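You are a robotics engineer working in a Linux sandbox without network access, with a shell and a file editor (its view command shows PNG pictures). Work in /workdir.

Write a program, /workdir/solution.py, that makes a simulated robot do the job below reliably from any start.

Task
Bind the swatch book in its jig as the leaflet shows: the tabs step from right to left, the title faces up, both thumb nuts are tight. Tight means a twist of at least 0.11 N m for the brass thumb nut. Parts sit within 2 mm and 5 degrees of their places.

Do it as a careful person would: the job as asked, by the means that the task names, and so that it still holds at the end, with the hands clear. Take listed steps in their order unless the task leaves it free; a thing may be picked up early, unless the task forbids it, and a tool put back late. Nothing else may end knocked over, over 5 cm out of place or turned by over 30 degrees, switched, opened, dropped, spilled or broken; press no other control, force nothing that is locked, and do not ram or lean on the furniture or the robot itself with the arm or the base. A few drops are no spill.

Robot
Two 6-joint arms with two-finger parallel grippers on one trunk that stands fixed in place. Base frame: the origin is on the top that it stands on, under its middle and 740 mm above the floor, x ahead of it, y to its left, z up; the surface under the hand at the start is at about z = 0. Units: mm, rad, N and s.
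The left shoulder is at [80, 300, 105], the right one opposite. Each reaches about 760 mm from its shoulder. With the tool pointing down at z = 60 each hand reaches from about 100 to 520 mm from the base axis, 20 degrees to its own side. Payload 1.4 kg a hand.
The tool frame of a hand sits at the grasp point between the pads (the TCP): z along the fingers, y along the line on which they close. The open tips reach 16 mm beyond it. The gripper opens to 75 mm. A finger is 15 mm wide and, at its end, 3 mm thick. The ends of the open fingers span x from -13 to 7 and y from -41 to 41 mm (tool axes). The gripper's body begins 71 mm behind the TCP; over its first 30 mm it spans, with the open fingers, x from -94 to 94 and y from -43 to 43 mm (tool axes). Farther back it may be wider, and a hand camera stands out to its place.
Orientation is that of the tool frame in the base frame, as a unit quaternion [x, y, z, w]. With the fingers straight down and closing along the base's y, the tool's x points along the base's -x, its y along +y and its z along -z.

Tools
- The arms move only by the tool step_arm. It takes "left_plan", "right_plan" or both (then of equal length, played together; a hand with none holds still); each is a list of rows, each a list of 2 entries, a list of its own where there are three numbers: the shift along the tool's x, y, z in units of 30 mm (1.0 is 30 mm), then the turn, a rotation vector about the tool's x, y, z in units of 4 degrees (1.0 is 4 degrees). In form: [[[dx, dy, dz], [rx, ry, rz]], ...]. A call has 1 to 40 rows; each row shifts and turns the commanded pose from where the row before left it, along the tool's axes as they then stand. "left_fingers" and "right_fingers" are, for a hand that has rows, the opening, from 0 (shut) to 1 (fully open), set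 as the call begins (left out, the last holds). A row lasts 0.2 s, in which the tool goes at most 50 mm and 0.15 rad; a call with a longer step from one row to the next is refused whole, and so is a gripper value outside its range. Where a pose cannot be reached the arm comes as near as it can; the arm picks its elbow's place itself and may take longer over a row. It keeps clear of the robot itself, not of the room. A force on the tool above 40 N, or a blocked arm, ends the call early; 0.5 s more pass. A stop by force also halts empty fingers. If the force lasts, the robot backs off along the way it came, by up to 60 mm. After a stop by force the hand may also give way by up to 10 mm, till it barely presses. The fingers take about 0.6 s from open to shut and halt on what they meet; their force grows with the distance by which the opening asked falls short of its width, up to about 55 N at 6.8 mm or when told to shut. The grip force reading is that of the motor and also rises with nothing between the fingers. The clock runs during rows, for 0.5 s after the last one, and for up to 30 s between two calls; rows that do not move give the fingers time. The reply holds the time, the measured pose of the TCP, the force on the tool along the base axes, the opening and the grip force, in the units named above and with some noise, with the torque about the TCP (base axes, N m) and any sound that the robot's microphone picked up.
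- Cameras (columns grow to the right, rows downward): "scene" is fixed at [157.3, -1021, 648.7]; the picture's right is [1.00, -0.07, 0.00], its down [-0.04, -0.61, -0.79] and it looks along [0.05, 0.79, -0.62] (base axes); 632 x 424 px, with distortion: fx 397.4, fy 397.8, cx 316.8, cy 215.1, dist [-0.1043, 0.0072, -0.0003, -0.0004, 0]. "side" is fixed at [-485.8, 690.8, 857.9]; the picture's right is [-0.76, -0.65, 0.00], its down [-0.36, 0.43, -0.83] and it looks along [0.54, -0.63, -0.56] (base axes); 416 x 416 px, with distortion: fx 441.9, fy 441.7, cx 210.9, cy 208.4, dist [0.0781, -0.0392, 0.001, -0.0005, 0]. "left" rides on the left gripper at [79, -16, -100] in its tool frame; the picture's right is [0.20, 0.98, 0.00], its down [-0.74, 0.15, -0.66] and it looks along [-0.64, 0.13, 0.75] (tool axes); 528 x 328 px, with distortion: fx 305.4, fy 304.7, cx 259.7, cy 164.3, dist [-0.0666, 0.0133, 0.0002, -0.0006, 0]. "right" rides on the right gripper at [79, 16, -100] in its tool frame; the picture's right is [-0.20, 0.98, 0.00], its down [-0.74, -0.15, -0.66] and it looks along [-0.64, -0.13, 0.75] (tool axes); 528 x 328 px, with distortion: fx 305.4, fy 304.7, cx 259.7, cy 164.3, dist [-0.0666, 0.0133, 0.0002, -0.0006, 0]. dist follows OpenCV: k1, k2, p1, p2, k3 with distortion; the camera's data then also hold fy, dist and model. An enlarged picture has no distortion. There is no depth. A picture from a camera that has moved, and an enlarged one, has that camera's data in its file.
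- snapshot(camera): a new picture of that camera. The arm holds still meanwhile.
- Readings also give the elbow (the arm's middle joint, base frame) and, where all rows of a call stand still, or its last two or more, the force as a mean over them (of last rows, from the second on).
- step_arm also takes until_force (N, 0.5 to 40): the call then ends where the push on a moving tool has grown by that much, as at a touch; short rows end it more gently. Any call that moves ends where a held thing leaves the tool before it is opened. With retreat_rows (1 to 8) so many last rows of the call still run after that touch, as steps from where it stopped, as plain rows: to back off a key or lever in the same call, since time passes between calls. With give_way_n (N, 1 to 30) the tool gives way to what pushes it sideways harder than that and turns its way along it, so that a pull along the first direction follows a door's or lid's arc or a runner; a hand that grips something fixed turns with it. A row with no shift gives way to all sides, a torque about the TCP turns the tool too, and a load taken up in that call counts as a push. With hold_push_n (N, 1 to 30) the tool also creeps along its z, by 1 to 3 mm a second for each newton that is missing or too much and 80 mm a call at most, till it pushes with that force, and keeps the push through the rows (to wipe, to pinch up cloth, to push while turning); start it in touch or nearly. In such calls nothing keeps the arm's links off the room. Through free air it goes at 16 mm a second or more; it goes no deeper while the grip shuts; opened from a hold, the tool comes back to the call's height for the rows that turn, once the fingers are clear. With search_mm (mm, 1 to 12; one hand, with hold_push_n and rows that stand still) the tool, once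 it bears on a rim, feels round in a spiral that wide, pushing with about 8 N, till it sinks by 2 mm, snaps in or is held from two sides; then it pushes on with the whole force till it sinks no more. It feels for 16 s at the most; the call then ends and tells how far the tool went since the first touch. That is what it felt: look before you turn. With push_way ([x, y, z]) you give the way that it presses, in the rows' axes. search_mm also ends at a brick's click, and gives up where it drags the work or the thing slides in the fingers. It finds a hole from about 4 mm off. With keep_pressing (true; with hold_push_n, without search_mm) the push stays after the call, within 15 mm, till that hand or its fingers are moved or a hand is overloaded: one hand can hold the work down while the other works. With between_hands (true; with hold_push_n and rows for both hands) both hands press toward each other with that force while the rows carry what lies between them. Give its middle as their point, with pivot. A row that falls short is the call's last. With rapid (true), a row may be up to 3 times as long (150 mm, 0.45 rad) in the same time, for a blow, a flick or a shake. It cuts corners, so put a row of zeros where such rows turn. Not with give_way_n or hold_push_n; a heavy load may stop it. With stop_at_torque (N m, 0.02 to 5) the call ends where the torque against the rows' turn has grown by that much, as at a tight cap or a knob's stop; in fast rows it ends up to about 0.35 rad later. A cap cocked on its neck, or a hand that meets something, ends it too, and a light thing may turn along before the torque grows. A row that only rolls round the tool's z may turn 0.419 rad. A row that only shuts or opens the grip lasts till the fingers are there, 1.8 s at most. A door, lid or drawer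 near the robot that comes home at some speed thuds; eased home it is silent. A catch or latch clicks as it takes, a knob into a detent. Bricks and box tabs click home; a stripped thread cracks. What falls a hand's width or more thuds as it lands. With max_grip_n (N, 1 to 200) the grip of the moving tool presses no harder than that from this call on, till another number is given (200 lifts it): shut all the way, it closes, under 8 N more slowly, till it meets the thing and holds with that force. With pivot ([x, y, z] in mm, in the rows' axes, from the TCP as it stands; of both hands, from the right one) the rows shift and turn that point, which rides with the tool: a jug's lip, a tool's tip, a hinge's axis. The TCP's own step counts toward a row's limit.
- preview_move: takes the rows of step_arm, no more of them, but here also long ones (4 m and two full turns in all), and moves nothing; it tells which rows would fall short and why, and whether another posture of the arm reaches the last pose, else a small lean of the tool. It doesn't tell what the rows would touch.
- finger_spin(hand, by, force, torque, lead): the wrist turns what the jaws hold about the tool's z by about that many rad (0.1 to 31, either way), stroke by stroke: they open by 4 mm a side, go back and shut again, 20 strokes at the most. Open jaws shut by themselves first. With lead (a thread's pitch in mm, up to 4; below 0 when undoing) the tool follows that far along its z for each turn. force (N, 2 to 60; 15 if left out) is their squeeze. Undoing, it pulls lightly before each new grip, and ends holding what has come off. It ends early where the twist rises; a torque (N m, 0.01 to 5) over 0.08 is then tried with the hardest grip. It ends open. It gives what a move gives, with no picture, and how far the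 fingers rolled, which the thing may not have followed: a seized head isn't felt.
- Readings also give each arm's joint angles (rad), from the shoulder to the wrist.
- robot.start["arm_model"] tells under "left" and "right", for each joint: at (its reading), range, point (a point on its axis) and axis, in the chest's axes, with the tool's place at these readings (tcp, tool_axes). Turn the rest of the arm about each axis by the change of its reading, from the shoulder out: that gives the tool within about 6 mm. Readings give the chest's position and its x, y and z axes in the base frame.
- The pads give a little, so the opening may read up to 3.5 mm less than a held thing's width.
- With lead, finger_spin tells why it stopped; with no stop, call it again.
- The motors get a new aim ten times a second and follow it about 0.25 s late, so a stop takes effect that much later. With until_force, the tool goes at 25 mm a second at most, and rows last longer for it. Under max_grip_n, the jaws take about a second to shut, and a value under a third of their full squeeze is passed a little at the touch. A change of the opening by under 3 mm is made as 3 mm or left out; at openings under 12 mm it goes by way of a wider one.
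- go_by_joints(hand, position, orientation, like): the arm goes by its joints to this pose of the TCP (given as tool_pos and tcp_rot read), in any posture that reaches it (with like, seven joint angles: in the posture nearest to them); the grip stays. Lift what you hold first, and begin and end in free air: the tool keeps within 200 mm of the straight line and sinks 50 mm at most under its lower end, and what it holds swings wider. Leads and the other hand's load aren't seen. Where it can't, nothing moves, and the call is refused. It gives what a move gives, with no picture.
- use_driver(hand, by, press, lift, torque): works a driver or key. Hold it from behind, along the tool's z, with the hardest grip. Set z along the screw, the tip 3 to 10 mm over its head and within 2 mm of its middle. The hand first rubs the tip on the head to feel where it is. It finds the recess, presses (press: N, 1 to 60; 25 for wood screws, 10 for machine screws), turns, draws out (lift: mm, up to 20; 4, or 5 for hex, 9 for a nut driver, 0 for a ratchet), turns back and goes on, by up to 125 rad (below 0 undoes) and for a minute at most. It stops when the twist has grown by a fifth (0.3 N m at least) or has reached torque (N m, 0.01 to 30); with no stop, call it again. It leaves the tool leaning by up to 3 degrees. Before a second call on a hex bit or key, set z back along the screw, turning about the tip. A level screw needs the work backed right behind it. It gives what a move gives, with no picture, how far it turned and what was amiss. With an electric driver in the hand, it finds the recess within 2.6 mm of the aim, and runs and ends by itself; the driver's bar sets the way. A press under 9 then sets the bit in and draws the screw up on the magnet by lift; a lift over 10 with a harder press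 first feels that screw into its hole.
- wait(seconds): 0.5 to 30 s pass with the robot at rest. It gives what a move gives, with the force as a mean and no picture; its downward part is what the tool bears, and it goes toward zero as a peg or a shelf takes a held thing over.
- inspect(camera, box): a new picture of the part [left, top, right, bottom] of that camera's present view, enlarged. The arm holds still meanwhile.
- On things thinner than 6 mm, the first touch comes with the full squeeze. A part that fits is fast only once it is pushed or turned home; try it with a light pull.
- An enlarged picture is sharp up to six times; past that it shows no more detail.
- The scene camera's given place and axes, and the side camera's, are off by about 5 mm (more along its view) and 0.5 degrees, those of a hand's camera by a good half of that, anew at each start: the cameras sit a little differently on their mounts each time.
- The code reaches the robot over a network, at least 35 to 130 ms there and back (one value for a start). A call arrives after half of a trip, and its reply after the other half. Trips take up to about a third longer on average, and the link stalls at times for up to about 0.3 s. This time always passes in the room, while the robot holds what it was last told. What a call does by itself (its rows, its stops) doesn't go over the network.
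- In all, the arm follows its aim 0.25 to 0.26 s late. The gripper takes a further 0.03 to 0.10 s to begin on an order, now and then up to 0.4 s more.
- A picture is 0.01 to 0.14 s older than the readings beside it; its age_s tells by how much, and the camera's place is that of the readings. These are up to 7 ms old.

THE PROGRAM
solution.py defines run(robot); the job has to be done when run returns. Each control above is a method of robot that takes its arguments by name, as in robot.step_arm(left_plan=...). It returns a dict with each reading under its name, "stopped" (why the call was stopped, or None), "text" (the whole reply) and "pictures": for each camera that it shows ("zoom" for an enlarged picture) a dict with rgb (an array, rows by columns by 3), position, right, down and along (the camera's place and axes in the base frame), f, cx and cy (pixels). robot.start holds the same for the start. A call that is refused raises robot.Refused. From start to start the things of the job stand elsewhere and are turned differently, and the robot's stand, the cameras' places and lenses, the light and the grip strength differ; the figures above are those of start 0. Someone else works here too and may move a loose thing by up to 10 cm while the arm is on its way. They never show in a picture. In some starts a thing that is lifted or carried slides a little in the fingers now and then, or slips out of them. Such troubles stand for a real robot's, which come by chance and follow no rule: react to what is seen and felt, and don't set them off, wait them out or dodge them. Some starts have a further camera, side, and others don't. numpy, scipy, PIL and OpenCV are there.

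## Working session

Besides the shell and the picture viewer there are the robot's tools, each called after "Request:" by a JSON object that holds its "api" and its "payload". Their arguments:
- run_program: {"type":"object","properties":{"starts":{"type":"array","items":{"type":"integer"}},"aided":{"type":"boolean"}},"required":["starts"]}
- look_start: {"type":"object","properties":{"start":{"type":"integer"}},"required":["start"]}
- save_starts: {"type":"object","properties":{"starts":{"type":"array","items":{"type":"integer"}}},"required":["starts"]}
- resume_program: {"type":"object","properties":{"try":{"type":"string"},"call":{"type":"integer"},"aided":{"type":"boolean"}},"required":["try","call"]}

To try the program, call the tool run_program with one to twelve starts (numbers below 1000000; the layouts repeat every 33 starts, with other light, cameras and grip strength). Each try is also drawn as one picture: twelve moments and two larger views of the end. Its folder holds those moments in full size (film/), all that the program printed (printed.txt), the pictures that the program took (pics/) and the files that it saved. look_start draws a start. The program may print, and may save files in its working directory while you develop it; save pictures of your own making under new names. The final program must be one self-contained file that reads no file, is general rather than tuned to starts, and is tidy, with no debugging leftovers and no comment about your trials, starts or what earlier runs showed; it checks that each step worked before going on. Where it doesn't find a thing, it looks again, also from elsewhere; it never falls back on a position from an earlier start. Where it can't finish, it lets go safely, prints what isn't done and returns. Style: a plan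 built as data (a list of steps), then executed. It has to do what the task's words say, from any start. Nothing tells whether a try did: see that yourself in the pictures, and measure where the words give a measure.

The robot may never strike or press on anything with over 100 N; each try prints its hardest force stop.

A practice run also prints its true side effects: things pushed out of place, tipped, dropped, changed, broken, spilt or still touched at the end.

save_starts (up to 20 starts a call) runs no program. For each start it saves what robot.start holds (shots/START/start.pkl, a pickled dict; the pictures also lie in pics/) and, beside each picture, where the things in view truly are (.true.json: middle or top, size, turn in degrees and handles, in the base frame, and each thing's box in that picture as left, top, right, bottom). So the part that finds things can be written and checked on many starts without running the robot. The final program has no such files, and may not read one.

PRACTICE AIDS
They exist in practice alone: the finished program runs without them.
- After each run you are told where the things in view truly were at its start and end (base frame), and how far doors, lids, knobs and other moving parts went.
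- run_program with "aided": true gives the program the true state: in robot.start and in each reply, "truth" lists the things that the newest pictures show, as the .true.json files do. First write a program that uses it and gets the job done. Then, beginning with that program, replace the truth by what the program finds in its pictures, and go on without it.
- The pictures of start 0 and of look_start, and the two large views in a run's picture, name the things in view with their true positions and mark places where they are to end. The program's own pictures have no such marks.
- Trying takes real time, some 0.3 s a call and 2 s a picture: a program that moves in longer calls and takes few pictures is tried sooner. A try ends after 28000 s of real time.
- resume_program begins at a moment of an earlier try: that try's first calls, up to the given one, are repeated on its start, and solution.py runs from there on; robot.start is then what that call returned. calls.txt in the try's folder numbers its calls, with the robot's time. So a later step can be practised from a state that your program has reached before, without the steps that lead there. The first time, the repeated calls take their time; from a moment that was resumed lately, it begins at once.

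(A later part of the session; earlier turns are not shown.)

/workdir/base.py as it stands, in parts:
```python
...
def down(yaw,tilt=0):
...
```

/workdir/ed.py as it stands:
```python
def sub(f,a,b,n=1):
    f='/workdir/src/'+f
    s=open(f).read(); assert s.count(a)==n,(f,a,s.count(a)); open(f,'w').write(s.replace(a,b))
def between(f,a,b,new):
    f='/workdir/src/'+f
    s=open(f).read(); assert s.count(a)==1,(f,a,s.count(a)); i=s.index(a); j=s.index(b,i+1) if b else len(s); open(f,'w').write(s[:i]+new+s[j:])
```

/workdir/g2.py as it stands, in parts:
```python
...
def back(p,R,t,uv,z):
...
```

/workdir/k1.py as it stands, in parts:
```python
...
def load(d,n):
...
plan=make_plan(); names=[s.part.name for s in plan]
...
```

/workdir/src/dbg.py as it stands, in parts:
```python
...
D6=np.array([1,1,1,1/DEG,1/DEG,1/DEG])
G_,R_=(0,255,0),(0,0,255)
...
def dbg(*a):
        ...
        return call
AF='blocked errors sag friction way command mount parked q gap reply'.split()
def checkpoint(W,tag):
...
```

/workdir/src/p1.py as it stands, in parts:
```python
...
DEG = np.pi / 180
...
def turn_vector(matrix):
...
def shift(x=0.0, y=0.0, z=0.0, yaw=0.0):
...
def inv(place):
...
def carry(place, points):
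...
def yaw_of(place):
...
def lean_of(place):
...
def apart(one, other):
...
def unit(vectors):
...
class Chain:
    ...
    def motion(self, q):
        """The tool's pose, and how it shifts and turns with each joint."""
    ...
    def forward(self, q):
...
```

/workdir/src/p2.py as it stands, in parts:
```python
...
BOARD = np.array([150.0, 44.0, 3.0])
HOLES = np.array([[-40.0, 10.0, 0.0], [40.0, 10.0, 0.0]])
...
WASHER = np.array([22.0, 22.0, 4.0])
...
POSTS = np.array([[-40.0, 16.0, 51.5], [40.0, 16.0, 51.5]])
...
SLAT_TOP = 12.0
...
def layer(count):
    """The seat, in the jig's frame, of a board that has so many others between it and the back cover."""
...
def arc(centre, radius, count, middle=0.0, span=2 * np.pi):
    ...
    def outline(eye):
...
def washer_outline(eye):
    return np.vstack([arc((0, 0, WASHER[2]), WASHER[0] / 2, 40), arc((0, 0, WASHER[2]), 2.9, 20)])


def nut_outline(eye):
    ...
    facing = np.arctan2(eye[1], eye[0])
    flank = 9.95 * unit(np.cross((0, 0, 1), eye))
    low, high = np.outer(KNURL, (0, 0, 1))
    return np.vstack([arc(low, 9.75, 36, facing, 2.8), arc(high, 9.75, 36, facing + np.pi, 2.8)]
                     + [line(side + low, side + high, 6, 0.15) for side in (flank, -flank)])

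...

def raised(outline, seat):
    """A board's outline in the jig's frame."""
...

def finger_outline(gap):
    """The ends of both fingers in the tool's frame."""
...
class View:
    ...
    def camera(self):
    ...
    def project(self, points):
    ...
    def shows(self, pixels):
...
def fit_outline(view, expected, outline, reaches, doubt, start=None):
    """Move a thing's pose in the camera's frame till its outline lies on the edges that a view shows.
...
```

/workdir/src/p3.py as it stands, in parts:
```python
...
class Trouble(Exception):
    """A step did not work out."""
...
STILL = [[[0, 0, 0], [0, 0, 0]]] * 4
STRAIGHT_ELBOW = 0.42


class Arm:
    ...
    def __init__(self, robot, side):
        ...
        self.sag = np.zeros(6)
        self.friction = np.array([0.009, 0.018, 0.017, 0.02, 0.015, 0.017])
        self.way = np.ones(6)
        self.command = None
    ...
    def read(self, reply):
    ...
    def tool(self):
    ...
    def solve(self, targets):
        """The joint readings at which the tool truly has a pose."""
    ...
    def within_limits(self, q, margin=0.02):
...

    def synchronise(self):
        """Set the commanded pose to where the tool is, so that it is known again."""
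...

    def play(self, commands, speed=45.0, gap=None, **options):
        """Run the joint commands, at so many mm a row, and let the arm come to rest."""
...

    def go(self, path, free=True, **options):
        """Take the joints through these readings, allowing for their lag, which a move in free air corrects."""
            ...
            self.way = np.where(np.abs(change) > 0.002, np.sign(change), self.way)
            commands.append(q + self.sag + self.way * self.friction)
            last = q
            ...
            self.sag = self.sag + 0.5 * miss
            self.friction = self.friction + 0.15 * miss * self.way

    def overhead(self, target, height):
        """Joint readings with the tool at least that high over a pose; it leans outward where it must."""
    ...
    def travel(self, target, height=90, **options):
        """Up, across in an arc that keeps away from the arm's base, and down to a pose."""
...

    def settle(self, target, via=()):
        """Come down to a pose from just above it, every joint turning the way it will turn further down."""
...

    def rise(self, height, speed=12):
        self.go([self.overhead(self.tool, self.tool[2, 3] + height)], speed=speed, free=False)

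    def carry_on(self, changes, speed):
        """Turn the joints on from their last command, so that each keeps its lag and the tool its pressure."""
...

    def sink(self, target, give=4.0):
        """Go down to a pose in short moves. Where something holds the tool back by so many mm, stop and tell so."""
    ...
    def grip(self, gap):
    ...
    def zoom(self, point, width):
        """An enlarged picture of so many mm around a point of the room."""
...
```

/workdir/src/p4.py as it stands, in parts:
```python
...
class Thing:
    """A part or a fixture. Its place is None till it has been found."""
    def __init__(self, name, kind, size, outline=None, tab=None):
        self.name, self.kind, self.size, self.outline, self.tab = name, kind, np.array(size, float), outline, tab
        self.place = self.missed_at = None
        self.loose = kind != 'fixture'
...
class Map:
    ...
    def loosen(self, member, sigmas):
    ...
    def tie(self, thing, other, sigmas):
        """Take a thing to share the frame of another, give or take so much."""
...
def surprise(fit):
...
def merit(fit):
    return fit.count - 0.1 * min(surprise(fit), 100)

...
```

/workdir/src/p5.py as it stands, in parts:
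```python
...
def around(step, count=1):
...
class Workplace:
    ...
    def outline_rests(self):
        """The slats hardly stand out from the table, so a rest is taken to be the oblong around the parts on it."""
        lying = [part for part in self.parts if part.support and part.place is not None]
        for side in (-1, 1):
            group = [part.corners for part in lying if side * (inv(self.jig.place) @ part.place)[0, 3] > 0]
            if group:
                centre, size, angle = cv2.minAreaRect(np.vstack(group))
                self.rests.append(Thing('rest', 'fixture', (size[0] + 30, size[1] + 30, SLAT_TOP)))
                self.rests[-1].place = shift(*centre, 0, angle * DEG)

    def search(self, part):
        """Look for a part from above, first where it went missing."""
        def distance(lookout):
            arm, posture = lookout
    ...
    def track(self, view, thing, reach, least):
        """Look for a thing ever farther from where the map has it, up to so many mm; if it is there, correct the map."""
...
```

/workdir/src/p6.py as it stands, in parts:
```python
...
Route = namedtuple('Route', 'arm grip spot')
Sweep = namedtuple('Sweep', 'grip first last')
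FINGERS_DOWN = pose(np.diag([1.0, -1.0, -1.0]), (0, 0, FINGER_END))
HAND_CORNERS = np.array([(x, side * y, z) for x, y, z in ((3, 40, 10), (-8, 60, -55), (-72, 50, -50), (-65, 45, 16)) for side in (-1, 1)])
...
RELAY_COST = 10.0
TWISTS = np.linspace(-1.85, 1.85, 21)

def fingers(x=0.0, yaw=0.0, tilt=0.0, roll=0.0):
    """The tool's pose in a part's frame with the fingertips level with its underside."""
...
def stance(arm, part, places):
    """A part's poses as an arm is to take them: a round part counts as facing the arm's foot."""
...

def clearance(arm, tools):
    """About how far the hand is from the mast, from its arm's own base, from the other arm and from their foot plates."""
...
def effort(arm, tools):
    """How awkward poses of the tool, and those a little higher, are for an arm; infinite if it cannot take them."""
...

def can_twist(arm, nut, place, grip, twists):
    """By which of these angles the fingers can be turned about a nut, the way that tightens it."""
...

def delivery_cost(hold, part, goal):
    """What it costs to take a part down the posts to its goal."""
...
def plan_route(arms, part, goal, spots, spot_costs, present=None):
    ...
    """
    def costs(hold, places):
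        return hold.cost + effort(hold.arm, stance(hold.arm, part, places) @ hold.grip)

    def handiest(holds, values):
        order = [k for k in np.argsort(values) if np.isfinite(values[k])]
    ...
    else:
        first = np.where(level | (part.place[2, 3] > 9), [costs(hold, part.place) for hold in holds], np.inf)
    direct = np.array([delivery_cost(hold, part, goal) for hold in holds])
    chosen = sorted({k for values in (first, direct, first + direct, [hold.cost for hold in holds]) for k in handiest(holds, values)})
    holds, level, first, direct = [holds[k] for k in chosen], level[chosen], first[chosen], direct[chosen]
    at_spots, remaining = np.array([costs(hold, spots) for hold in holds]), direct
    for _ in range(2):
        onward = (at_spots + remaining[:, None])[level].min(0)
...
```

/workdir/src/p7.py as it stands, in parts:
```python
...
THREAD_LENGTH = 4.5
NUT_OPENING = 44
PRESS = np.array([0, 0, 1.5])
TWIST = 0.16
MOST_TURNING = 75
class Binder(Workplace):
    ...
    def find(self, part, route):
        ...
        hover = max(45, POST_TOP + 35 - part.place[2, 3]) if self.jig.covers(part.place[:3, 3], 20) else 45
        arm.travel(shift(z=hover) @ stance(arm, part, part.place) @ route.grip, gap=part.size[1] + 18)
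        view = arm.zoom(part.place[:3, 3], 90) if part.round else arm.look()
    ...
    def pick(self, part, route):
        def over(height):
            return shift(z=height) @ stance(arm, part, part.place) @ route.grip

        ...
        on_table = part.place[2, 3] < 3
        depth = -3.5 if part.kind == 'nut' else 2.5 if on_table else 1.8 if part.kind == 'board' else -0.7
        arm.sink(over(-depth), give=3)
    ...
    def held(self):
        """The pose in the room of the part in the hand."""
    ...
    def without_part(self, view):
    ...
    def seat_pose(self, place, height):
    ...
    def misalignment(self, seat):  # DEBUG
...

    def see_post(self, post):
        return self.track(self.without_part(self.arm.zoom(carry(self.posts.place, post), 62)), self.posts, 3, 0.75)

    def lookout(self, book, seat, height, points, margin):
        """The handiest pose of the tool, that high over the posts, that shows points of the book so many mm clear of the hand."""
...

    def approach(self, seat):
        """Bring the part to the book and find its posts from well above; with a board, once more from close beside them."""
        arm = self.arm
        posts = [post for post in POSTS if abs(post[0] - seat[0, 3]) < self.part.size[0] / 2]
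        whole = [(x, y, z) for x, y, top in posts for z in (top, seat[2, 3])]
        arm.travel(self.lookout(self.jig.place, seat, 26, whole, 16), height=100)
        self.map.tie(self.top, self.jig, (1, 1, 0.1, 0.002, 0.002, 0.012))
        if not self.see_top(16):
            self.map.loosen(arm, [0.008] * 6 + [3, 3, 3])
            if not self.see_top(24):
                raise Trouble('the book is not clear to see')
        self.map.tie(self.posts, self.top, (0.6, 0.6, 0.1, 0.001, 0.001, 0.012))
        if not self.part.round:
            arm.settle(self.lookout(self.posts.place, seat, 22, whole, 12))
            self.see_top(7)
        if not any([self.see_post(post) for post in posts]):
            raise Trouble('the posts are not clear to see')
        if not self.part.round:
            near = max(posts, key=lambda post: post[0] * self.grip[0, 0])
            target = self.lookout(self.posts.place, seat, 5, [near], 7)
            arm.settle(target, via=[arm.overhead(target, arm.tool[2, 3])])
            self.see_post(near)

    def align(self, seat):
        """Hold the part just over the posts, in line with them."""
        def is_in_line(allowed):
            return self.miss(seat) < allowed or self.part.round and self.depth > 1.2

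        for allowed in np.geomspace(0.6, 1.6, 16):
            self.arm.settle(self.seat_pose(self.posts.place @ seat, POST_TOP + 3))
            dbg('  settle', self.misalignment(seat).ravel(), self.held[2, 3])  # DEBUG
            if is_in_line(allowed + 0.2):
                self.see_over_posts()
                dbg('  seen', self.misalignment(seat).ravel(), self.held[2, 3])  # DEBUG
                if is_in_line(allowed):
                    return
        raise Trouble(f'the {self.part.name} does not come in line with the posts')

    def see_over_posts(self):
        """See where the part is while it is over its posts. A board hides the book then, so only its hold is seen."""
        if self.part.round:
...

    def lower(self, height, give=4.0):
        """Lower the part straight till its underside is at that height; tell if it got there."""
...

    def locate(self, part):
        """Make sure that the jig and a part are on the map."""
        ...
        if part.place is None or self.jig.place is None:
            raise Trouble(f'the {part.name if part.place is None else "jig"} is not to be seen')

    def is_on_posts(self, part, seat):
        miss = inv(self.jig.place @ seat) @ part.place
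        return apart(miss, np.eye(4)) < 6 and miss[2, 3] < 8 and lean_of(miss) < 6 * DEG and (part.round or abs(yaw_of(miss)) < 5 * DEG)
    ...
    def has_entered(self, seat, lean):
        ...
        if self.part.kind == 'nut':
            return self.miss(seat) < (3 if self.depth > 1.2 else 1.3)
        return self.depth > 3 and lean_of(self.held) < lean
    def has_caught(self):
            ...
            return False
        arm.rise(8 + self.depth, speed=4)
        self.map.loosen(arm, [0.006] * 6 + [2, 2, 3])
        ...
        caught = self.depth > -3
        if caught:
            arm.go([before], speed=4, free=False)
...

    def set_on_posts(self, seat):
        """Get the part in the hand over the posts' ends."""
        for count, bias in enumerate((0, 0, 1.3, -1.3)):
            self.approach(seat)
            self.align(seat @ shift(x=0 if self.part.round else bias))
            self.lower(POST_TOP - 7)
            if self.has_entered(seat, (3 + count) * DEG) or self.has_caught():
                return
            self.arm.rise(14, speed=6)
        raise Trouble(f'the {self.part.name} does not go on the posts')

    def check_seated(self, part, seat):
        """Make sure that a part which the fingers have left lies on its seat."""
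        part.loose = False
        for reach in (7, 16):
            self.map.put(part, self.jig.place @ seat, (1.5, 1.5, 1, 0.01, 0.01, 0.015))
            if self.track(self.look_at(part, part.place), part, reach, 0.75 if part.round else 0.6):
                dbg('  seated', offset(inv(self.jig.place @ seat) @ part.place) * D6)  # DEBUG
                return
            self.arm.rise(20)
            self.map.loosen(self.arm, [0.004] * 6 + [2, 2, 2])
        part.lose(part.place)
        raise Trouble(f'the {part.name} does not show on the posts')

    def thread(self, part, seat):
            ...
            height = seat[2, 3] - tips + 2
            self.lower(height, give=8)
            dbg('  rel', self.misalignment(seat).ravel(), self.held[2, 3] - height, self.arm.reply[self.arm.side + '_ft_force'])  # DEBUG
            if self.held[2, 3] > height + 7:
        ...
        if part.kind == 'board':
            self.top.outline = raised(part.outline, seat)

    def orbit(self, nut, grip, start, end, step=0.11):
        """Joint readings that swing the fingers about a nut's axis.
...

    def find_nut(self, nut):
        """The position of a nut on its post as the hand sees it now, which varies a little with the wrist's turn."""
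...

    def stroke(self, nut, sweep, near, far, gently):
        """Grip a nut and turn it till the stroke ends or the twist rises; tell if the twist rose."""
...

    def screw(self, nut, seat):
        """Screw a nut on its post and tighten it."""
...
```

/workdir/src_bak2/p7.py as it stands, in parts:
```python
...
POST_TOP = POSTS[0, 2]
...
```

```bash
cd /workdir && cat > fix1.py <<'EOF'
from ed import *
# outlines
sub('p2.py',"arc((0, 0, WASHER[2]), WASHER[0] / 2, 40)","arc((0, 0, WASHER[2]), 11.13, 40)")
sub('p2.py',"flank = 9.95 *","flank = 10.05 *")
sub('p2.py',"arc(low, 9.75, 36, facing, 2.8), arc(high, 9.75,","arc(low, 9.72, 36, facing, 2.8), arc(high, 9.72,")
between('p2.py','def raised(outline, seat):','def finger_outline','''def stacked(outline, seat):
    """What shows of a board on the stack, in the jig's frame: its top edges, but for those behind the posts."""
    def top_edges(eye):
        eye = eye - seat[:3, 3]
        edges = outline(eye)
        edges[:, 2] = BOARD[2]
        for hole in HOLES[:, :2]:
            spokes = edges[:, :2] - hole
            edges = edges[(np.linalg.norm(spokes, axis=1) > 4) | (spokes @ unit(eye[:2] - hole) > -1)]
        return edges + np.r_[seat[:3, 3], 0, 0, 0]
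    return top_edges


''')
sub('p7.py','raised(part.outline, seat)','stacked(part.outline, seat)')
sub('dbg.py','raised(','stacked(')
# friction
sub('p3.py','STRAIGHT_ELBOW = 0.42\n','STRAIGHT_ELBOW = 0.42\nFRICTION = np.array([0.008, 0.018, 0.017, 0.018, 0.017, 0.015])\n')
sub('p3.py','''        self.friction = np.array([0.009, 0.018, 0.017, 0.02, 0.015, 0.017])
''','''        self.friction = FRICTION
        self.spring_back = np.zeros(6)
''')
sub('p3.py','''    def go(self, path, free=True, **options):''','''    def command_for(self, q, way):
        """The command that brings the joints to these readings, turning that way. The shoulder's friction grows with the reach."""
        reach = np.linalg.norm(self.chain.forward(q)[:2, 3] - self.chain.foot)
        return q + self.sag + way * self.friction * (1, (reach + 120) / 340, 1, 1, 1, 1)

    def go(self, path, free=True, **options):''')
sub('p3.py','commands.append(q + self.sag + self.way * self.friction)','commands.append(self.command_for(q, self.way))')
sub('p3.py','self.friction = self.friction + 0.15 * miss * self.way','self.friction = np.clip(self.friction + 0.15 * miss * self.way, 0.75 * FRICTION, 1.5 * FRICTION)')
between('p3.py','    def settle(self, target, via=()):','    def rise(','''    def run_up(self, target):
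        """Joint readings just above a pose and at it, such that every joint turns the way it will turn further down."""
        goal, above = self.solve(target), self.solve(shift(z=6) @ target)
        way = np.where([0, 1, 1, 1, 0, 0], np.sign(goal - above), 1)
        return above - way * (0.012, 0.006, 0.006, 0.012, 0.012, 0.012), goal

    def settle(self, target, via=()):
        self.go([*via, *self.run_up(target)], speed=6)

    def poise(self, target):
        """Come to a pose and stay there with all joints but the last at ease, so that they pull to no side."""
        before, goal = self.run_up(target)
        if np.isnan(before).any():
            raise Trouble(f'the {self.side} arm cannot reach that far')
        self.way = np.sign(goal - before)
        for allowed in np.linspace(0.4, 0.8, 6):
            aim = goal + self.spring_back
            self.play([self.command_for(before, -self.way), *[self.command_for(aim, self.way)] * 4,
                       self.command_for(aim, np.eye(6)[5])], speed=6)
            self.spring_back = np.clip(self.spring_back + 0.5 * (goal - self.q), -0.012, 0.012)
            dbg('     poise', self.tool[:3, 3] - target[:3, 3], (self.q - goal) * 100, self.spring_back * 100)  # DEBUG
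            if apart(self.tool, target) < allowed and abs(self.tool[2, 3] - target[2, 3]) < 3 * allowed:
                break

''')
between('p3.py','    def carry_on(self, changes, speed):','    def sink(','''    def carry_on(self, changes, speed=45.0, **options):
        """Turn the joints on from their last command, so that each keeps its lag and the tool its pressure."""
        if self.command is None:
            self.synchronise()
        self.play(self.command + np.atleast_2d(changes), speed, **options)

    def roll(self, angles, **options):
        """Turn the last joint alone through these commands."""
        if self.command is None:
            self.synchronise()
        self.play([np.r_[self.command[:5], angle] for angle in angles], **options)

    def creep(self, target):
        """Go to the height of a pose close by, and half of the way sideways, as far as that is possible with no joint turning back."""
        weights = np.repeat([1, 150], 3)
        miss = np.r_[(target[:3, 3] - self.tool[:3, 3]) * (0.5, 0.5, 1), 0.5 * turn_vector(target[:3, :3] @ self.tool[:3, :3].T)]
        jacobian = self.chain.motion(self.q + self.errors[:6])[1]
        self.carry_on(self.way * nnls(weights[:, None] * jacobian * self.way, weights * miss)[0], 4)

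''')
sub('dbg.py',"AF='blocked errors","AF='spring_back blocked errors")
EOF
python3 fix1.py; sh mk.sh e0.py; cat > k2.py <<'EOF'
exec(open('/workdir/k1.py').read().split("def variant")[0])
d='/workdir/runs/042_start73'
for n in (143,145):
    v,e,f=load(d,n); o=stacked(plan[9].part.outline,layer(9))
    print(n,'old',f.change*D6,f.share,f.count)
    for step,count in ((1.5, 1), (2.5, 2), (4, 3), (6, 3)):
        fs=[fit_outline(v,e,o,(step,max(step/2,1),.8),f.prior,e@s) for s in around(step,count)]
        for name,key in (('count',merit),('net',lambda g:g.count*(2-1/max(g.share,.1))-.1*min(surprise(g),100))):
            g=max(fs,key=key); print('  ',step,name,g.change*D6,'%.2f'%g.share,g.count,'%.0f'%surprise(g))
EOF
python3 k2.py; grep -n "^14[1-7] " runs/042_start73/log.txt | cut -c1-200 | tail -32
```

```text
143 old [-8.07 -1.47  0.29 -0.17  0.74  0.36] 0.875 91
   1.5 count [-2.33 -1.76  0.8  -0.33  0.42  0.12] 0.82 81 4
   1.5 net [-2.33 -1.76  0.8  -0.33  0.42  0.12] 0.82 81 4
   2.5 count [-2.34 -1.77  0.82 -0.34  0.42  0.11] 0.82 81 4
   2.5 net [-2.34 -1.77  0.82 -0.34  0.42  0.11] 0.82 81 4
   4 count [-8.08 -1.43  0.23 -0.14  0.69  0.32] 0.84 87 15
   4 net [-8.08 -1.43  0.23 -0.14  0.69  0.32] 0.84 87 15
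   6 count [-8.13 -1.38  0.12 -0.12  0.71  0.33] 0.83 86 15
   6 net [-8.13 -1.38  0.12 -0.12  0.71  0.33] 0.83 86 15
145 old [-2.98 -0.6  -0.22 -0.2   0.2   0.08] 0.839622641509434 89
   1.5 count [-2.86 -0.66 -0.04 -0.22  0.11  0.  ] 0.80 85 5
   1.5 net [-2.86 -0.66 -0.04 -0.22  0.11  0.  ] 0.80 85 5
   2.5 count [-3.   -0.57 -0.28 -0.18  0.16  0.03] 0.81 86 6
   2.5 net [ 3.66 -0.73  0.15 -0.19 -0.11 -0.13] 0.85 85 7
   4 count [-2.84 -0.67 -0.02 -0.21  0.12  0.01] 0.79 84 5
   4 net [ 3.63 -0.75  0.2  -0.2  -0.1  -0.13] 0.82 82 7
   6 count [-2.83 -0.67  0.02 -0.2   0.13  0.01] 0.81 86 5
   6 net [-2.83 -0.67  0.02 -0.2   0.13  0.01] 0.81 86 5
606:141   track first nut [-0.41  0.53 -0.1   0.    0.    0.31] 0.98 82 s2 sd [0.49 0.47 0.53] [0.16 0.05 0.25] 1 True
607:142   track first nut [-0.15 -0.02  0.07  0.01 -0.04  0.08] 1.00 84 s0 sd [0.47 0.46 0.49] [0.16 0.05 0.24] 1 True
608:143      sink 3.49 [-1.88 -0.38  1.77] 0 [0.8, -0.2, 2.7]
609:143      sink 0.0 [-2.49  0.51 -0.74] 0 [-1.1, -1.1, 2.3]
610:143   down [ 2.44  0.72 -2.76] [-1.1, -1.1, 2.3] [ 442.66 -267.38   -0.01]
611:143   gap 18.9
612:143   lookout [ 0 16] [16.74 20.23] 2.61
613:143   hold [-0.1   0.02 -0.49  0.02  0.57 -0.  ] 1.00 43 18.9
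614:143   track top of the stack [-8.07 -1.47  0.29 -0.17  0.74  0.36] 0.88 91 s15 sd [2.28 2.56 1.1 ] [0.17 0.25 0.33] 3 True
615:144   track posts [-2.27 -1.06 -0.07  0.02 -0.05  1.39] 0.34 11 s17 sd [0.74 0.81 0.45] [0.27 0.52 0.44] 1 False
616:145 TROUBLE first nut 0 the posts are not clear to see
617:145 CK trouble call 619 t 1217.8
618:145 CK first nut call 621 t 1222.4
619:145 route first nut [ 442.48 -270.87   -0.01   -0.01   -0.     -0.82] right x3 yaw0 tilt-1 roll0 None t 1222.4
620:145   lookout [ 0 16] [16.56 19.99] 2.68
621:145   hold [-0.11  0.05 -0.14 -0.03  0.45 -0.  ] 1.00 43 18.9
622:145   track top of the stack [-2.98 -0.6  -0.22 -0.2   0.2   0.08] 0.84 89 s6 sd [1.41 1.49 0.48] [0.18 0.24 0.34] 3 True
623:146   track posts [-1.79 -1.08 -0.1   0.02 -0.04  1.26] 0.34 11 s12 sd [0.74 0.8  0.41] [0.26 0.51 0.4 ] 1 False
624:147 TROUBLE first nut 1 the posts are not clear to see
625:147 CK trouble call 626 t 1225.0
626:147      sink 20.72 [ 1.54 -1.57 22.75] 2.03 [0.7, -0.2, 2.1]
627:147      sink 16.75 [-0.42 -1.09 17.18] 2.46 [-0.3, 0.1, 2.7]
628:147      sink 11.18 [ 0.25 -1.11 11.65] 2.93 [0.7, 0.5, 1.7]
629:147      sink 5.65 [ 0.56 -1.17 10.72] 8.0 [2.5, -0.2, 7.1]
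630:147   set [-0.74 -1.08  1.27] [2.5, -0.2, 7.1]
631:147 CK first nut call 635 t 1244.7
632:147 route first nut [ 392.66 -348.98    0.      0.      0.    171.2 ] right x0 yaw0 tilt-0 roll0 None t 1244.7
633:147   track first nut [-0.05  0.62 -0.7   0.01  0.02  0.62] 0.98 82 s0 sd [4.93 4.93 3.34] [0.21 0.07 0.4 ] 1 True
```

```bash
cd /workdir && python3 mont.py v/m.png 2 0.8 runs/042_start73/d14[3-6]_*.jpg
```

```text
(no output)
```

View /workdir/v/m.png

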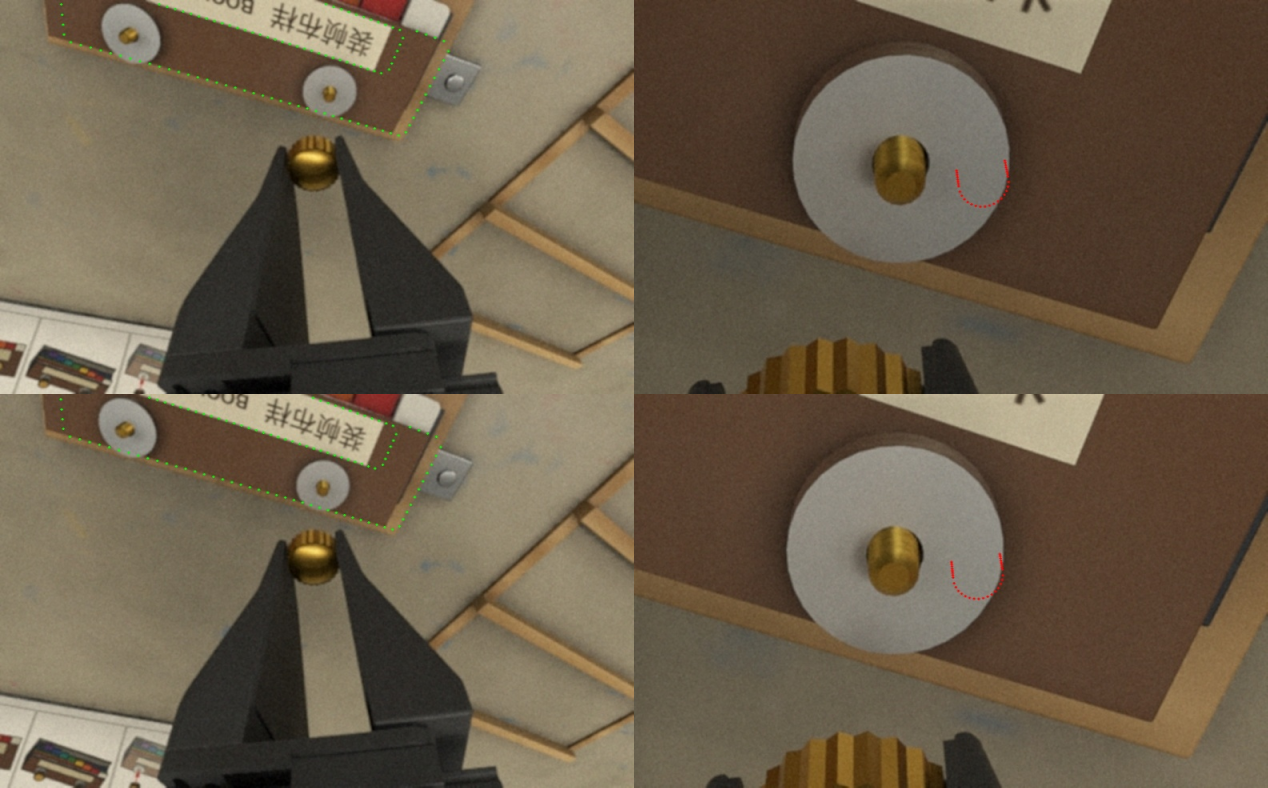

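```bash
cd /workdir && cat > k3.py <<'EOF'
exec(open('/workdir/k1.py').read().split("def variant")[0])
d='/workdir/runs/042_start73'
ims=[]
for n,x in ((143,-2),(145,3.6)):
    v,e,f=load(d,n); o=stacked(plan[9].part.outline,layer(9))
    g=max([fit_outline(v,e,o,(1.5,1,.8),f.prior,e@shift(x)@s) for s in around(1)],key=merit); print(g.change*D6,g.share,g.count)
    s=3; im=cv2.resize(v.image[...,::-1].astype(np.uint8),None,fx=s,fy=s,interpolation=cv2.INTER_CUBIC)
    uv=v.project(carry(g.place,o(inv(g.place)[:3,3])[:,:3]))
    for u in uv[v.shows(uv)]: cv2.circle(im,tuple(np.round(((u+.5)*s-.5)*16).astype(int)),20,G_,-1,cv2.LINE_AA,4)
    ims.append(im[:420,:1300])
cv2.imwrite('/workdir/v/m.png',np.vstack(ims))
EOF
python3 k3.py
```

```text
[-2.32 -1.75  0.78 -0.32  0.42  0.12] 0.8383838383838383 83
[ 3.69 -0.7   0.12 -0.17 -0.13 -0.14] 0.91 91
```

View /workdir/v/m.png

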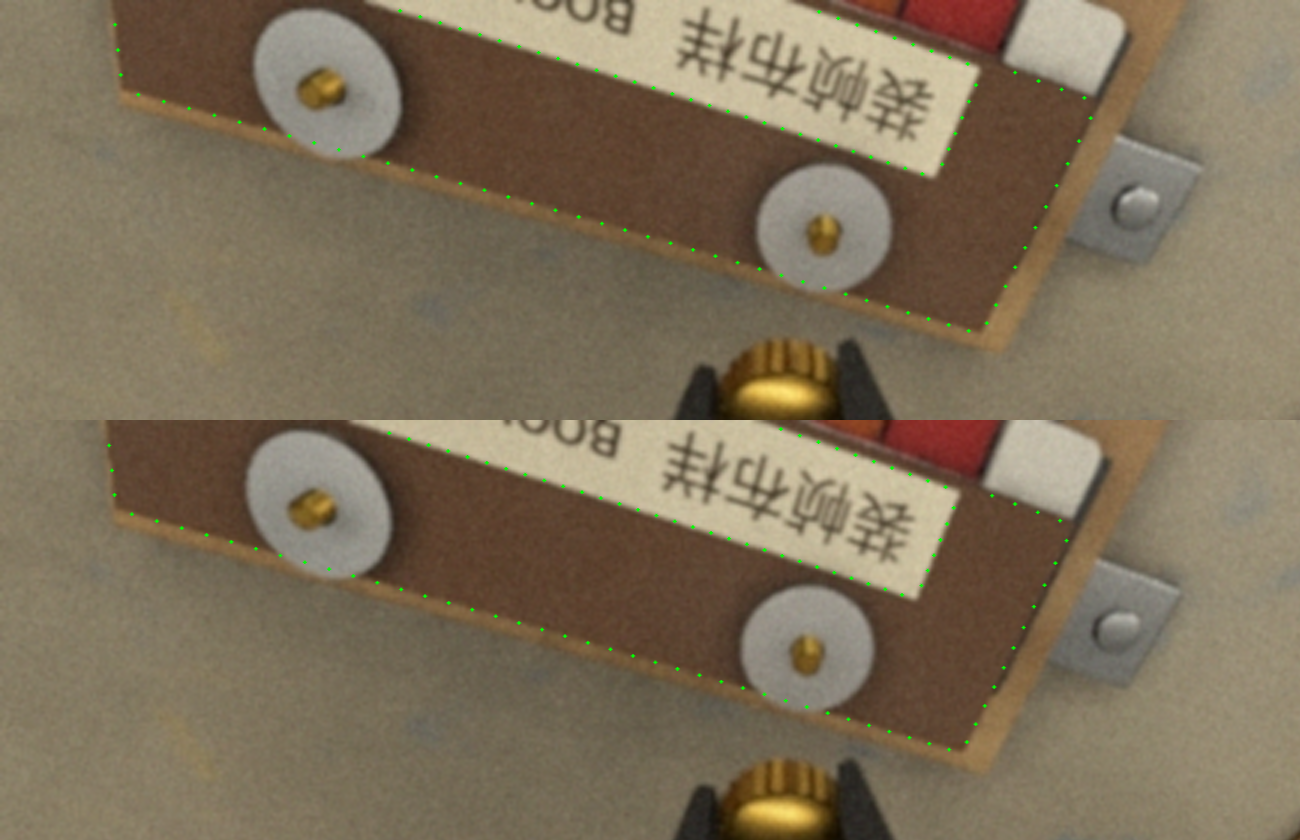

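```bash
cd /workdir && cat > fix2.py <<'EOF'
from ed import *
sub('p4.py','return fit.count - 0.1 * min(surprise(fit), 100)','return fit.count * fit.share - 0.1 * min(surprise(fit), 100)')
sub('p4.py','self.place = self.missed_at = None','self.place = self.missed_at = self.slat = None')
sub('p3.py','''    def carry_on(self, changes, speed=45.0, **options):
        """Turn the joints on from their last command, so that each keeps its lag and the tool its pressure."""
        if self.command is None:
            self.synchronise()
        self.play(self.command + np.atleast_2d(changes), speed, **options)

    def roll(self, angles, **options):
        """Turn the last joint alone through these commands."""
        if self.command is None:
            self.synchronise()
        self.play([np.r_[self.command[:5], angle] for angle in angles], **options)
''','''    def roll(self, angles, **options):
        """Turn the last joint alone through these commands."""
        self.play([np.r_[self.last_command()[:5], angle] for angle in angles], **options)
''')
sub('p3.py','self.carry_on(self.way * nnls(weights[:, None] * jacobian * self.way, weights * miss)[0], 4)','self.play([self.last_command() + self.way * nnls(weights[:, None] * jacobian * self.way, weights * miss)[0]], speed=4)')
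between('p3.py','    def synchronise(self):','    def play(','''    def last_command(self):
        """The joints' command. Where a stop has left it unknown, it is first set to where the tool is."""
        if self.command is None:
            command = self.within_limits(self.q + self.sag)
            place = self.chain.forward(command)
            self.read(self.robot.go_by_joints(hand=self.side, position=place[:3, 3].tolist(),
                                              orientation=Rotation.from_matrix(place[:3, :3]).as_quat().tolist(),
                                              like=list(self.reply[self.side + '_joint angles'])))
            self.command = command
        return self.command

''')
sub('p3.py','''        if self.command is None:
            self.synchronise()
        rows, command, last = [], self.command, self.chain.forward(self.command)
''','''        rows, command = [], self.last_command()
        last = self.chain.forward(command)
''')
# rests
between('p5.py','        for side in (-1, 1):\n            group','    def search(','''        for side in (-1, 1):
            group = [part for part in lying if side * (inv(self.jig.place) @ part.place)[0, 3] > 0]
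            headings = np.exp([2j * yaw_of(part.place) for part in group if not part.round])
            if len(headings):
                frame = shift(yaw=np.arctan2(np.median(headings.imag), np.median(headings.real)) / 2)
                corners = np.vstack([part.corners for part in group]) @ frame[:2, :2]
                self.rests.append(Thing('rest', 'fixture', (*np.ptp(corners, axis=0) + 30, SLAT_TOP)))
                self.rests[-1].place = frame @ shift(*(corners.min(0) + corners.max(0)) / 2)

''')
sub('p5.py','''is taken to be the oblong around the parts on it."""''','''is taken to be the oblong around the parts on it.

        Its x runs along the boards and its y along the slats.
        """''')
# planner
sub('p6.py','''def clearance(arm, tools):''','''def pick_pose(arm, part, grip):
    """The tool's pose that takes a part where it lies. The fingers close on a washer square to its slat, so as to miss that."""
    place = stance(arm, part, part.place)
    if part.slat is not None and part.place[2, 3] > SLAT_TOP - 3:
        place = place @ shift(yaw=(part.slat - yaw_of(place @ grip) + np.pi / 2) % np.pi - np.pi / 2)
    return place @ grip


def clearance(arm, tools):''')
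sub('p6.py','''    def costs(hold, places):
        return hold.cost + effort(hold.arm, stance(hold.arm, part, places) @ hold.grip)

''','')
sub('p6.py','''        first = np.where(level | (part.place[2, 3] > 9), [costs(hold, part.place) for hold in holds], np.inf)
''','''        first = np.where(level | (part.place[2, 3] > SLAT_TOP - 3),
                         [cost + effort(arm, pick_pose(arm, part, grip)) for arm, grip, cost in holds], np.inf)
''')
sub('p6.py','''    at_spots, remaining = np.array([costs(hold, spots) for hold in holds]), direct
''','''    at_spots, remaining = np.array([cost + effort(arm, stance(arm, part, spots) @ grip) for arm, grip, cost in holds]), direct
''')
sub('p6.py',"Sweep = namedtuple('Sweep', 'grip first last')\n",'')
sub('p6.py','TWISTS = np.linspace(-1.85, 1.85, 21)','TWISTS = np.linspace(-1.85, 1.85, 75)')
between('p6.py','def can_twist(','def delivery_cost','''def astride(arm, nut, position, twist):
    """The upright pose of the tool over a nut, turned by an angle the way that tightens it."""
    return stance(arm, nut, shift(*position)) @ fingers(yaw=-twist)


def plan_sweep(arm, nut):
    """The angles at which the longest stroke that an arm can give a nut begins and ends."""
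    possible = effort(arm, np.array([astride(arm, nut, nut.place[:3, 3], twist) for twist in TWISTS])) < 10
    runs = np.flatnonzero(np.diff(np.r_[0, possible, 0])).reshape(-1, 2) - (0, 1)
    first, last = max(TWISTS[runs], key=np.ptp, default=(0, 0))
    if last - first < 0.3:
        raise Trouble(f'there is no room to turn the {nut.name}')
    return first, last


''')
# binder
sub('p7.py','PRESS = np.array([0, 0, 1.5])\n','')
sub('p7.py','shift(z=hover) @ stance(arm, part, part.place) @ route.grip','shift(z=hover) @ pick_pose(arm, part, route.grip)')
sub('p7.py','shift(z=height) @ stance(arm, part, part.place) @ route.grip','shift(z=height) @ pick_pose(arm, part, route.grip)')
sub('p7.py',"else -0.7","else -1.0")
sub('p7.py','''            raise Trouble(f'the {part.name if part.place is None else "jig"} is not to be seen')
''','''            raise Trouble(f'the {part.name if part.place is None else "jig"} is not to be seen')
        if part.kind == 'washer' and self.rests:
            part.slat = yaw_of(min(self.rests, key=lambda rest: apart(rest.place, part.place)).place) + np.pi / 2
''')
between('p7.py','    def see_post(self, post):','    def lookout','''    def see_post(self, post, seat):
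        """Take the hand's bearings from an enlarged picture of a post and the stack around it."""
        arm = self.arm
        view = self.without_part(arm.zoom(carry(self.posts.place, (*post[:2], (post[2] + seat[2, 3]) / 2)), 80))
        self.track(view, self.top, 3, 0.7)
        if self.track(view, self.posts, 3, 0.75):
            return True
        self.map.loosen(arm, [0] * 6 + [3, 3, 0])
        return self.track(view, self.posts, 12, 0.88)

''')
between('p7.py','    def approach(self, seat):','    def see_over_posts','''    def approach(self, seat):
        """Bring the part to the book and find its posts from well above; with a board, once more from close beside them.

        Gives the line of sight from the posts to the camera.
        """
        arm = self.arm
        posts = [post for post in POSTS if abs(post[0] - seat[0, 3]) < self.part.size[0] / 2]
        whole = [(x, y, z) for x, y, top in posts for z in (top, seat[2, 3])]
        if self.part.round:
            whole += [(1.5 * seat[0, 3], y, seat[2, 3]) for y in (-8, 20)]
        arm.travel(self.lookout(self.jig.place, seat, 26, whole, 16), height=100)
        self.map.tie(self.top, self.jig, (1, 1, 0.1, 0.002, 0.002, 0.012))
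        if not self.see_top(16):
            self.map.loosen(arm, [0.008] * 6 + [3, 3, 3])
            if not self.see_top(24):
                raise Trouble('the book is not clear to see')
        self.map.tie(self.posts, self.top, (0.6, 0.6, 0.1, 0.001, 0.001, 0.012))
        if not self.part.round:
            arm.settle(self.lookout(self.posts.place, seat, 22, whole, 12))
            self.see_top(7)
        self.map.loosen(arm, [0] * 6 + [1, 1, 1])
        if not any([self.see_post(post, seat) for post in posts]):
            self.map.loosen(arm, [0.008] * 6 + [3, 3, 3])
            raise Trouble('the posts are not clear to see')
        near = max(posts, key=lambda post: post[0] * self.grip[0, 0])
        if not self.part.round:
            target = self.lookout(self.posts.place, seat, 5, [near], 7)
            arm.settle(target, via=[arm.overhead(target, arm.tool[2, 3])])
            self.track(self.without_part(arm.zoom(carry(self.posts.place, near), 62)), self.posts, 3, 0.75)
        return (arm.tool @ arm.mount)[:3, 3] - carry(self.posts.place, near)

    def align(self, seat):
        """Hold the part a little over the posts, in line with them."""
        for allowed in np.geomspace(0.6, 1.6, 16):
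            self.arm.settle(self.seat_pose(self.posts.place @ seat, POST_TOP + HOVER[self.part.kind]))
            dbg('  settle', self.misalignment(seat).ravel(), self.held[2, 3], self.arm.friction * 100)  # DEBUG
            if self.miss(seat) < allowed + 0.2:
                self.see_over_posts()
                dbg('  seen', self.misalignment(seat).ravel(), self.held[2, 3])  # DEBUG
                if self.miss(seat) < allowed:
                    return
        raise Trouble(f'the {self.part.name} does not come in line with the posts')

''')
sub('p7.py','NUT_OPENING = 44\n',"HOVER = {'board': 3, 'washer': 5, 'nut': 8}\nNUT_OPENING = 44\n")
between('p7.py','    def lower(self, height','    def locate','')
sub('p7.py','            self.lower(height, give=8)\n','            self.arm.sink(shift(z=height - self.held[2, 3]) @ self.arm.tool, give=8)\n')
sub('p7.py','return self.miss(seat) < (3 if self.depth > 1.2 else 1.3)','return self.miss(seat) < (2.3 if self.depth > 1.2 else 1.6)')
between('p7.py','        arm.rise(8 + self.depth, speed=4)','        if caught:','''        depth = self.depth
        arm.rise(7, speed=4)
        lift = depth - self.depth
        self.map.loosen(arm, [0.006] * 6 + [2, 2, 3])
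        self.see_top(7)
        dbg('  pulled', depth, lift, self.depth, arm.reply[arm.side + '_ft_force'])  # DEBUG
        caught = depth - self.depth < max(lift / 2, 2)
''')
between('p7.py','    def set_on_posts(self, seat):','    def check_seated','''    def set_on_posts(self, seat):
        """Get the part in the hand over the posts' ends.

        The height at which the ends hold a board up tells by how much the camera misjudged their distance.
        """
        arm, sight = self.arm, None
        for count, bias in enumerate((0, 0, 0, 1.3, -1.3)):
            if sight is None:
                sight = self.approach(seat)
            aim = seat @ shift(x=0 if self.part.round else bias)
            self.align(aim)
            arm.sink(self.seat_pose(self.posts.place @ aim, POST_TOP - 7))
            if self.has_entered(seat, (3 + count) * DEG) or self.has_caught():
                return
            misjudged = carry(self.held, HOLES)[:, 2].max() - POST_TOP
            if count == 0 and not self.part.round and 1 < abs(misjudged) < 7:
                arm.errors[6:] -= misjudged * sight / sight[2]
                dbg('  misjudged', misjudged, sight)  # DEBUG
            else:
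                sight = None
            arm.rise(14, speed=6)
        raise Trouble(f'the {self.part.name} does not go on the posts')

''')
between('p7.py','    def orbit(self, nut','    def find_nut','')
between('p7.py','    def stroke(self, nut','    def screw(','''    def centre_wrist(self, nut, twist, swings):
        """Turn the open fingers back to the start of a stroke, with the wrist's axis on the nut's.

        The nut seems to circle as the wrist turns; swings collects by how much, which tells where that axis truly is.
        """
        def sighting():
            x, y, _ = self.find_nut(nut)
            return np.array([x + 1j * y, np.exp(1j * yaw_of(arm.tool))])

        arm = self.arm
        before = sighting()
        start = arm.command_for(arm.solve(astride(arm, nut, nut.place[:3, 3], twist)), 1)[5]
        arm.roll([start - 0.06] * 3 + [start])
        seen = sighting()
        swings.append(seen - before)
        shifts, turns = np.transpose(swings[-5:])
        eccentricity = np.vdot(turns, shifts) / (np.vdot(turns, turns) + 0.05)
        for allowed in (0.8, 0.6, 0.7, 0.8, 1.0, 1.2, 1.5):
            centre = seen[0] - eccentricity * seen[1]
            target = astride(arm, nut, (centre.real, centre.imag, nut.place[2, 3] + 2.5), twist)
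            dbg('  centre', (arm.tool - target)[:3, 3], 'ecc', np.array([eccentricity.real, eccentricity.imag]), 'z', nut.place[2, 3], 'tilt', arm.tool[:2, 2] / DEG, (arm.command - arm.q) * 100)  # DEBUG
            if len(swings) > 1 and apart(arm.tool, target) < allowed and -2 < (arm.tool - target)[2, 3] < 3.5 and lean_of(inv(target) @ arm.tool) < 0.012 * allowed:
                return
            arm.poise(target)
            if len(swings) == 1:
                return
            seen = sighting()
        raise Trouble(f'the hand does not come in line with the {nut.name}')

    def stroke(self, nut, angle, step):
        """Grip a nut and turn it with the wrist alone, by an angle in such steps or till the twist rises; tell if it rose."""
        arm = self.arm
        arm.grip(0)
        try:
            if abs(arm.gap - nut.size[1] + 1.3) > 2.4:
                raise Trouble(f'the fingers missed the {nut.name}')
            before = arm.tool  # DEBUG
            arm.roll(arm.last_command()[5] + np.linspace(0, angle, int(angle / step) + 2)[1:], stop_at_torque=TWIST)
        except Stopped:
            if arm.gap < nut.size[1] - 5:
                raise
            return True
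        finally:
            dbg('  stroke', step, (arm.tool - before)[:3, 3], arm.q[5], None if arm.command is None else (arm.command - arm.q) * 100, arm.reply[arm.side + '_ft_force'], arm.reply[arm.side + '_wrist_torque'], arm.gap, 't', arm.reply['time_s'])  # DEBUG
            arm.grip(NUT_OPENING)
        return False

    def tighten(self, nut, seat):
        TODO

''')
EOF
python3 fix2.py; grep -n "synchronise\|carry_on\|line_up" src/p*.py
```

```text
(no output)
```

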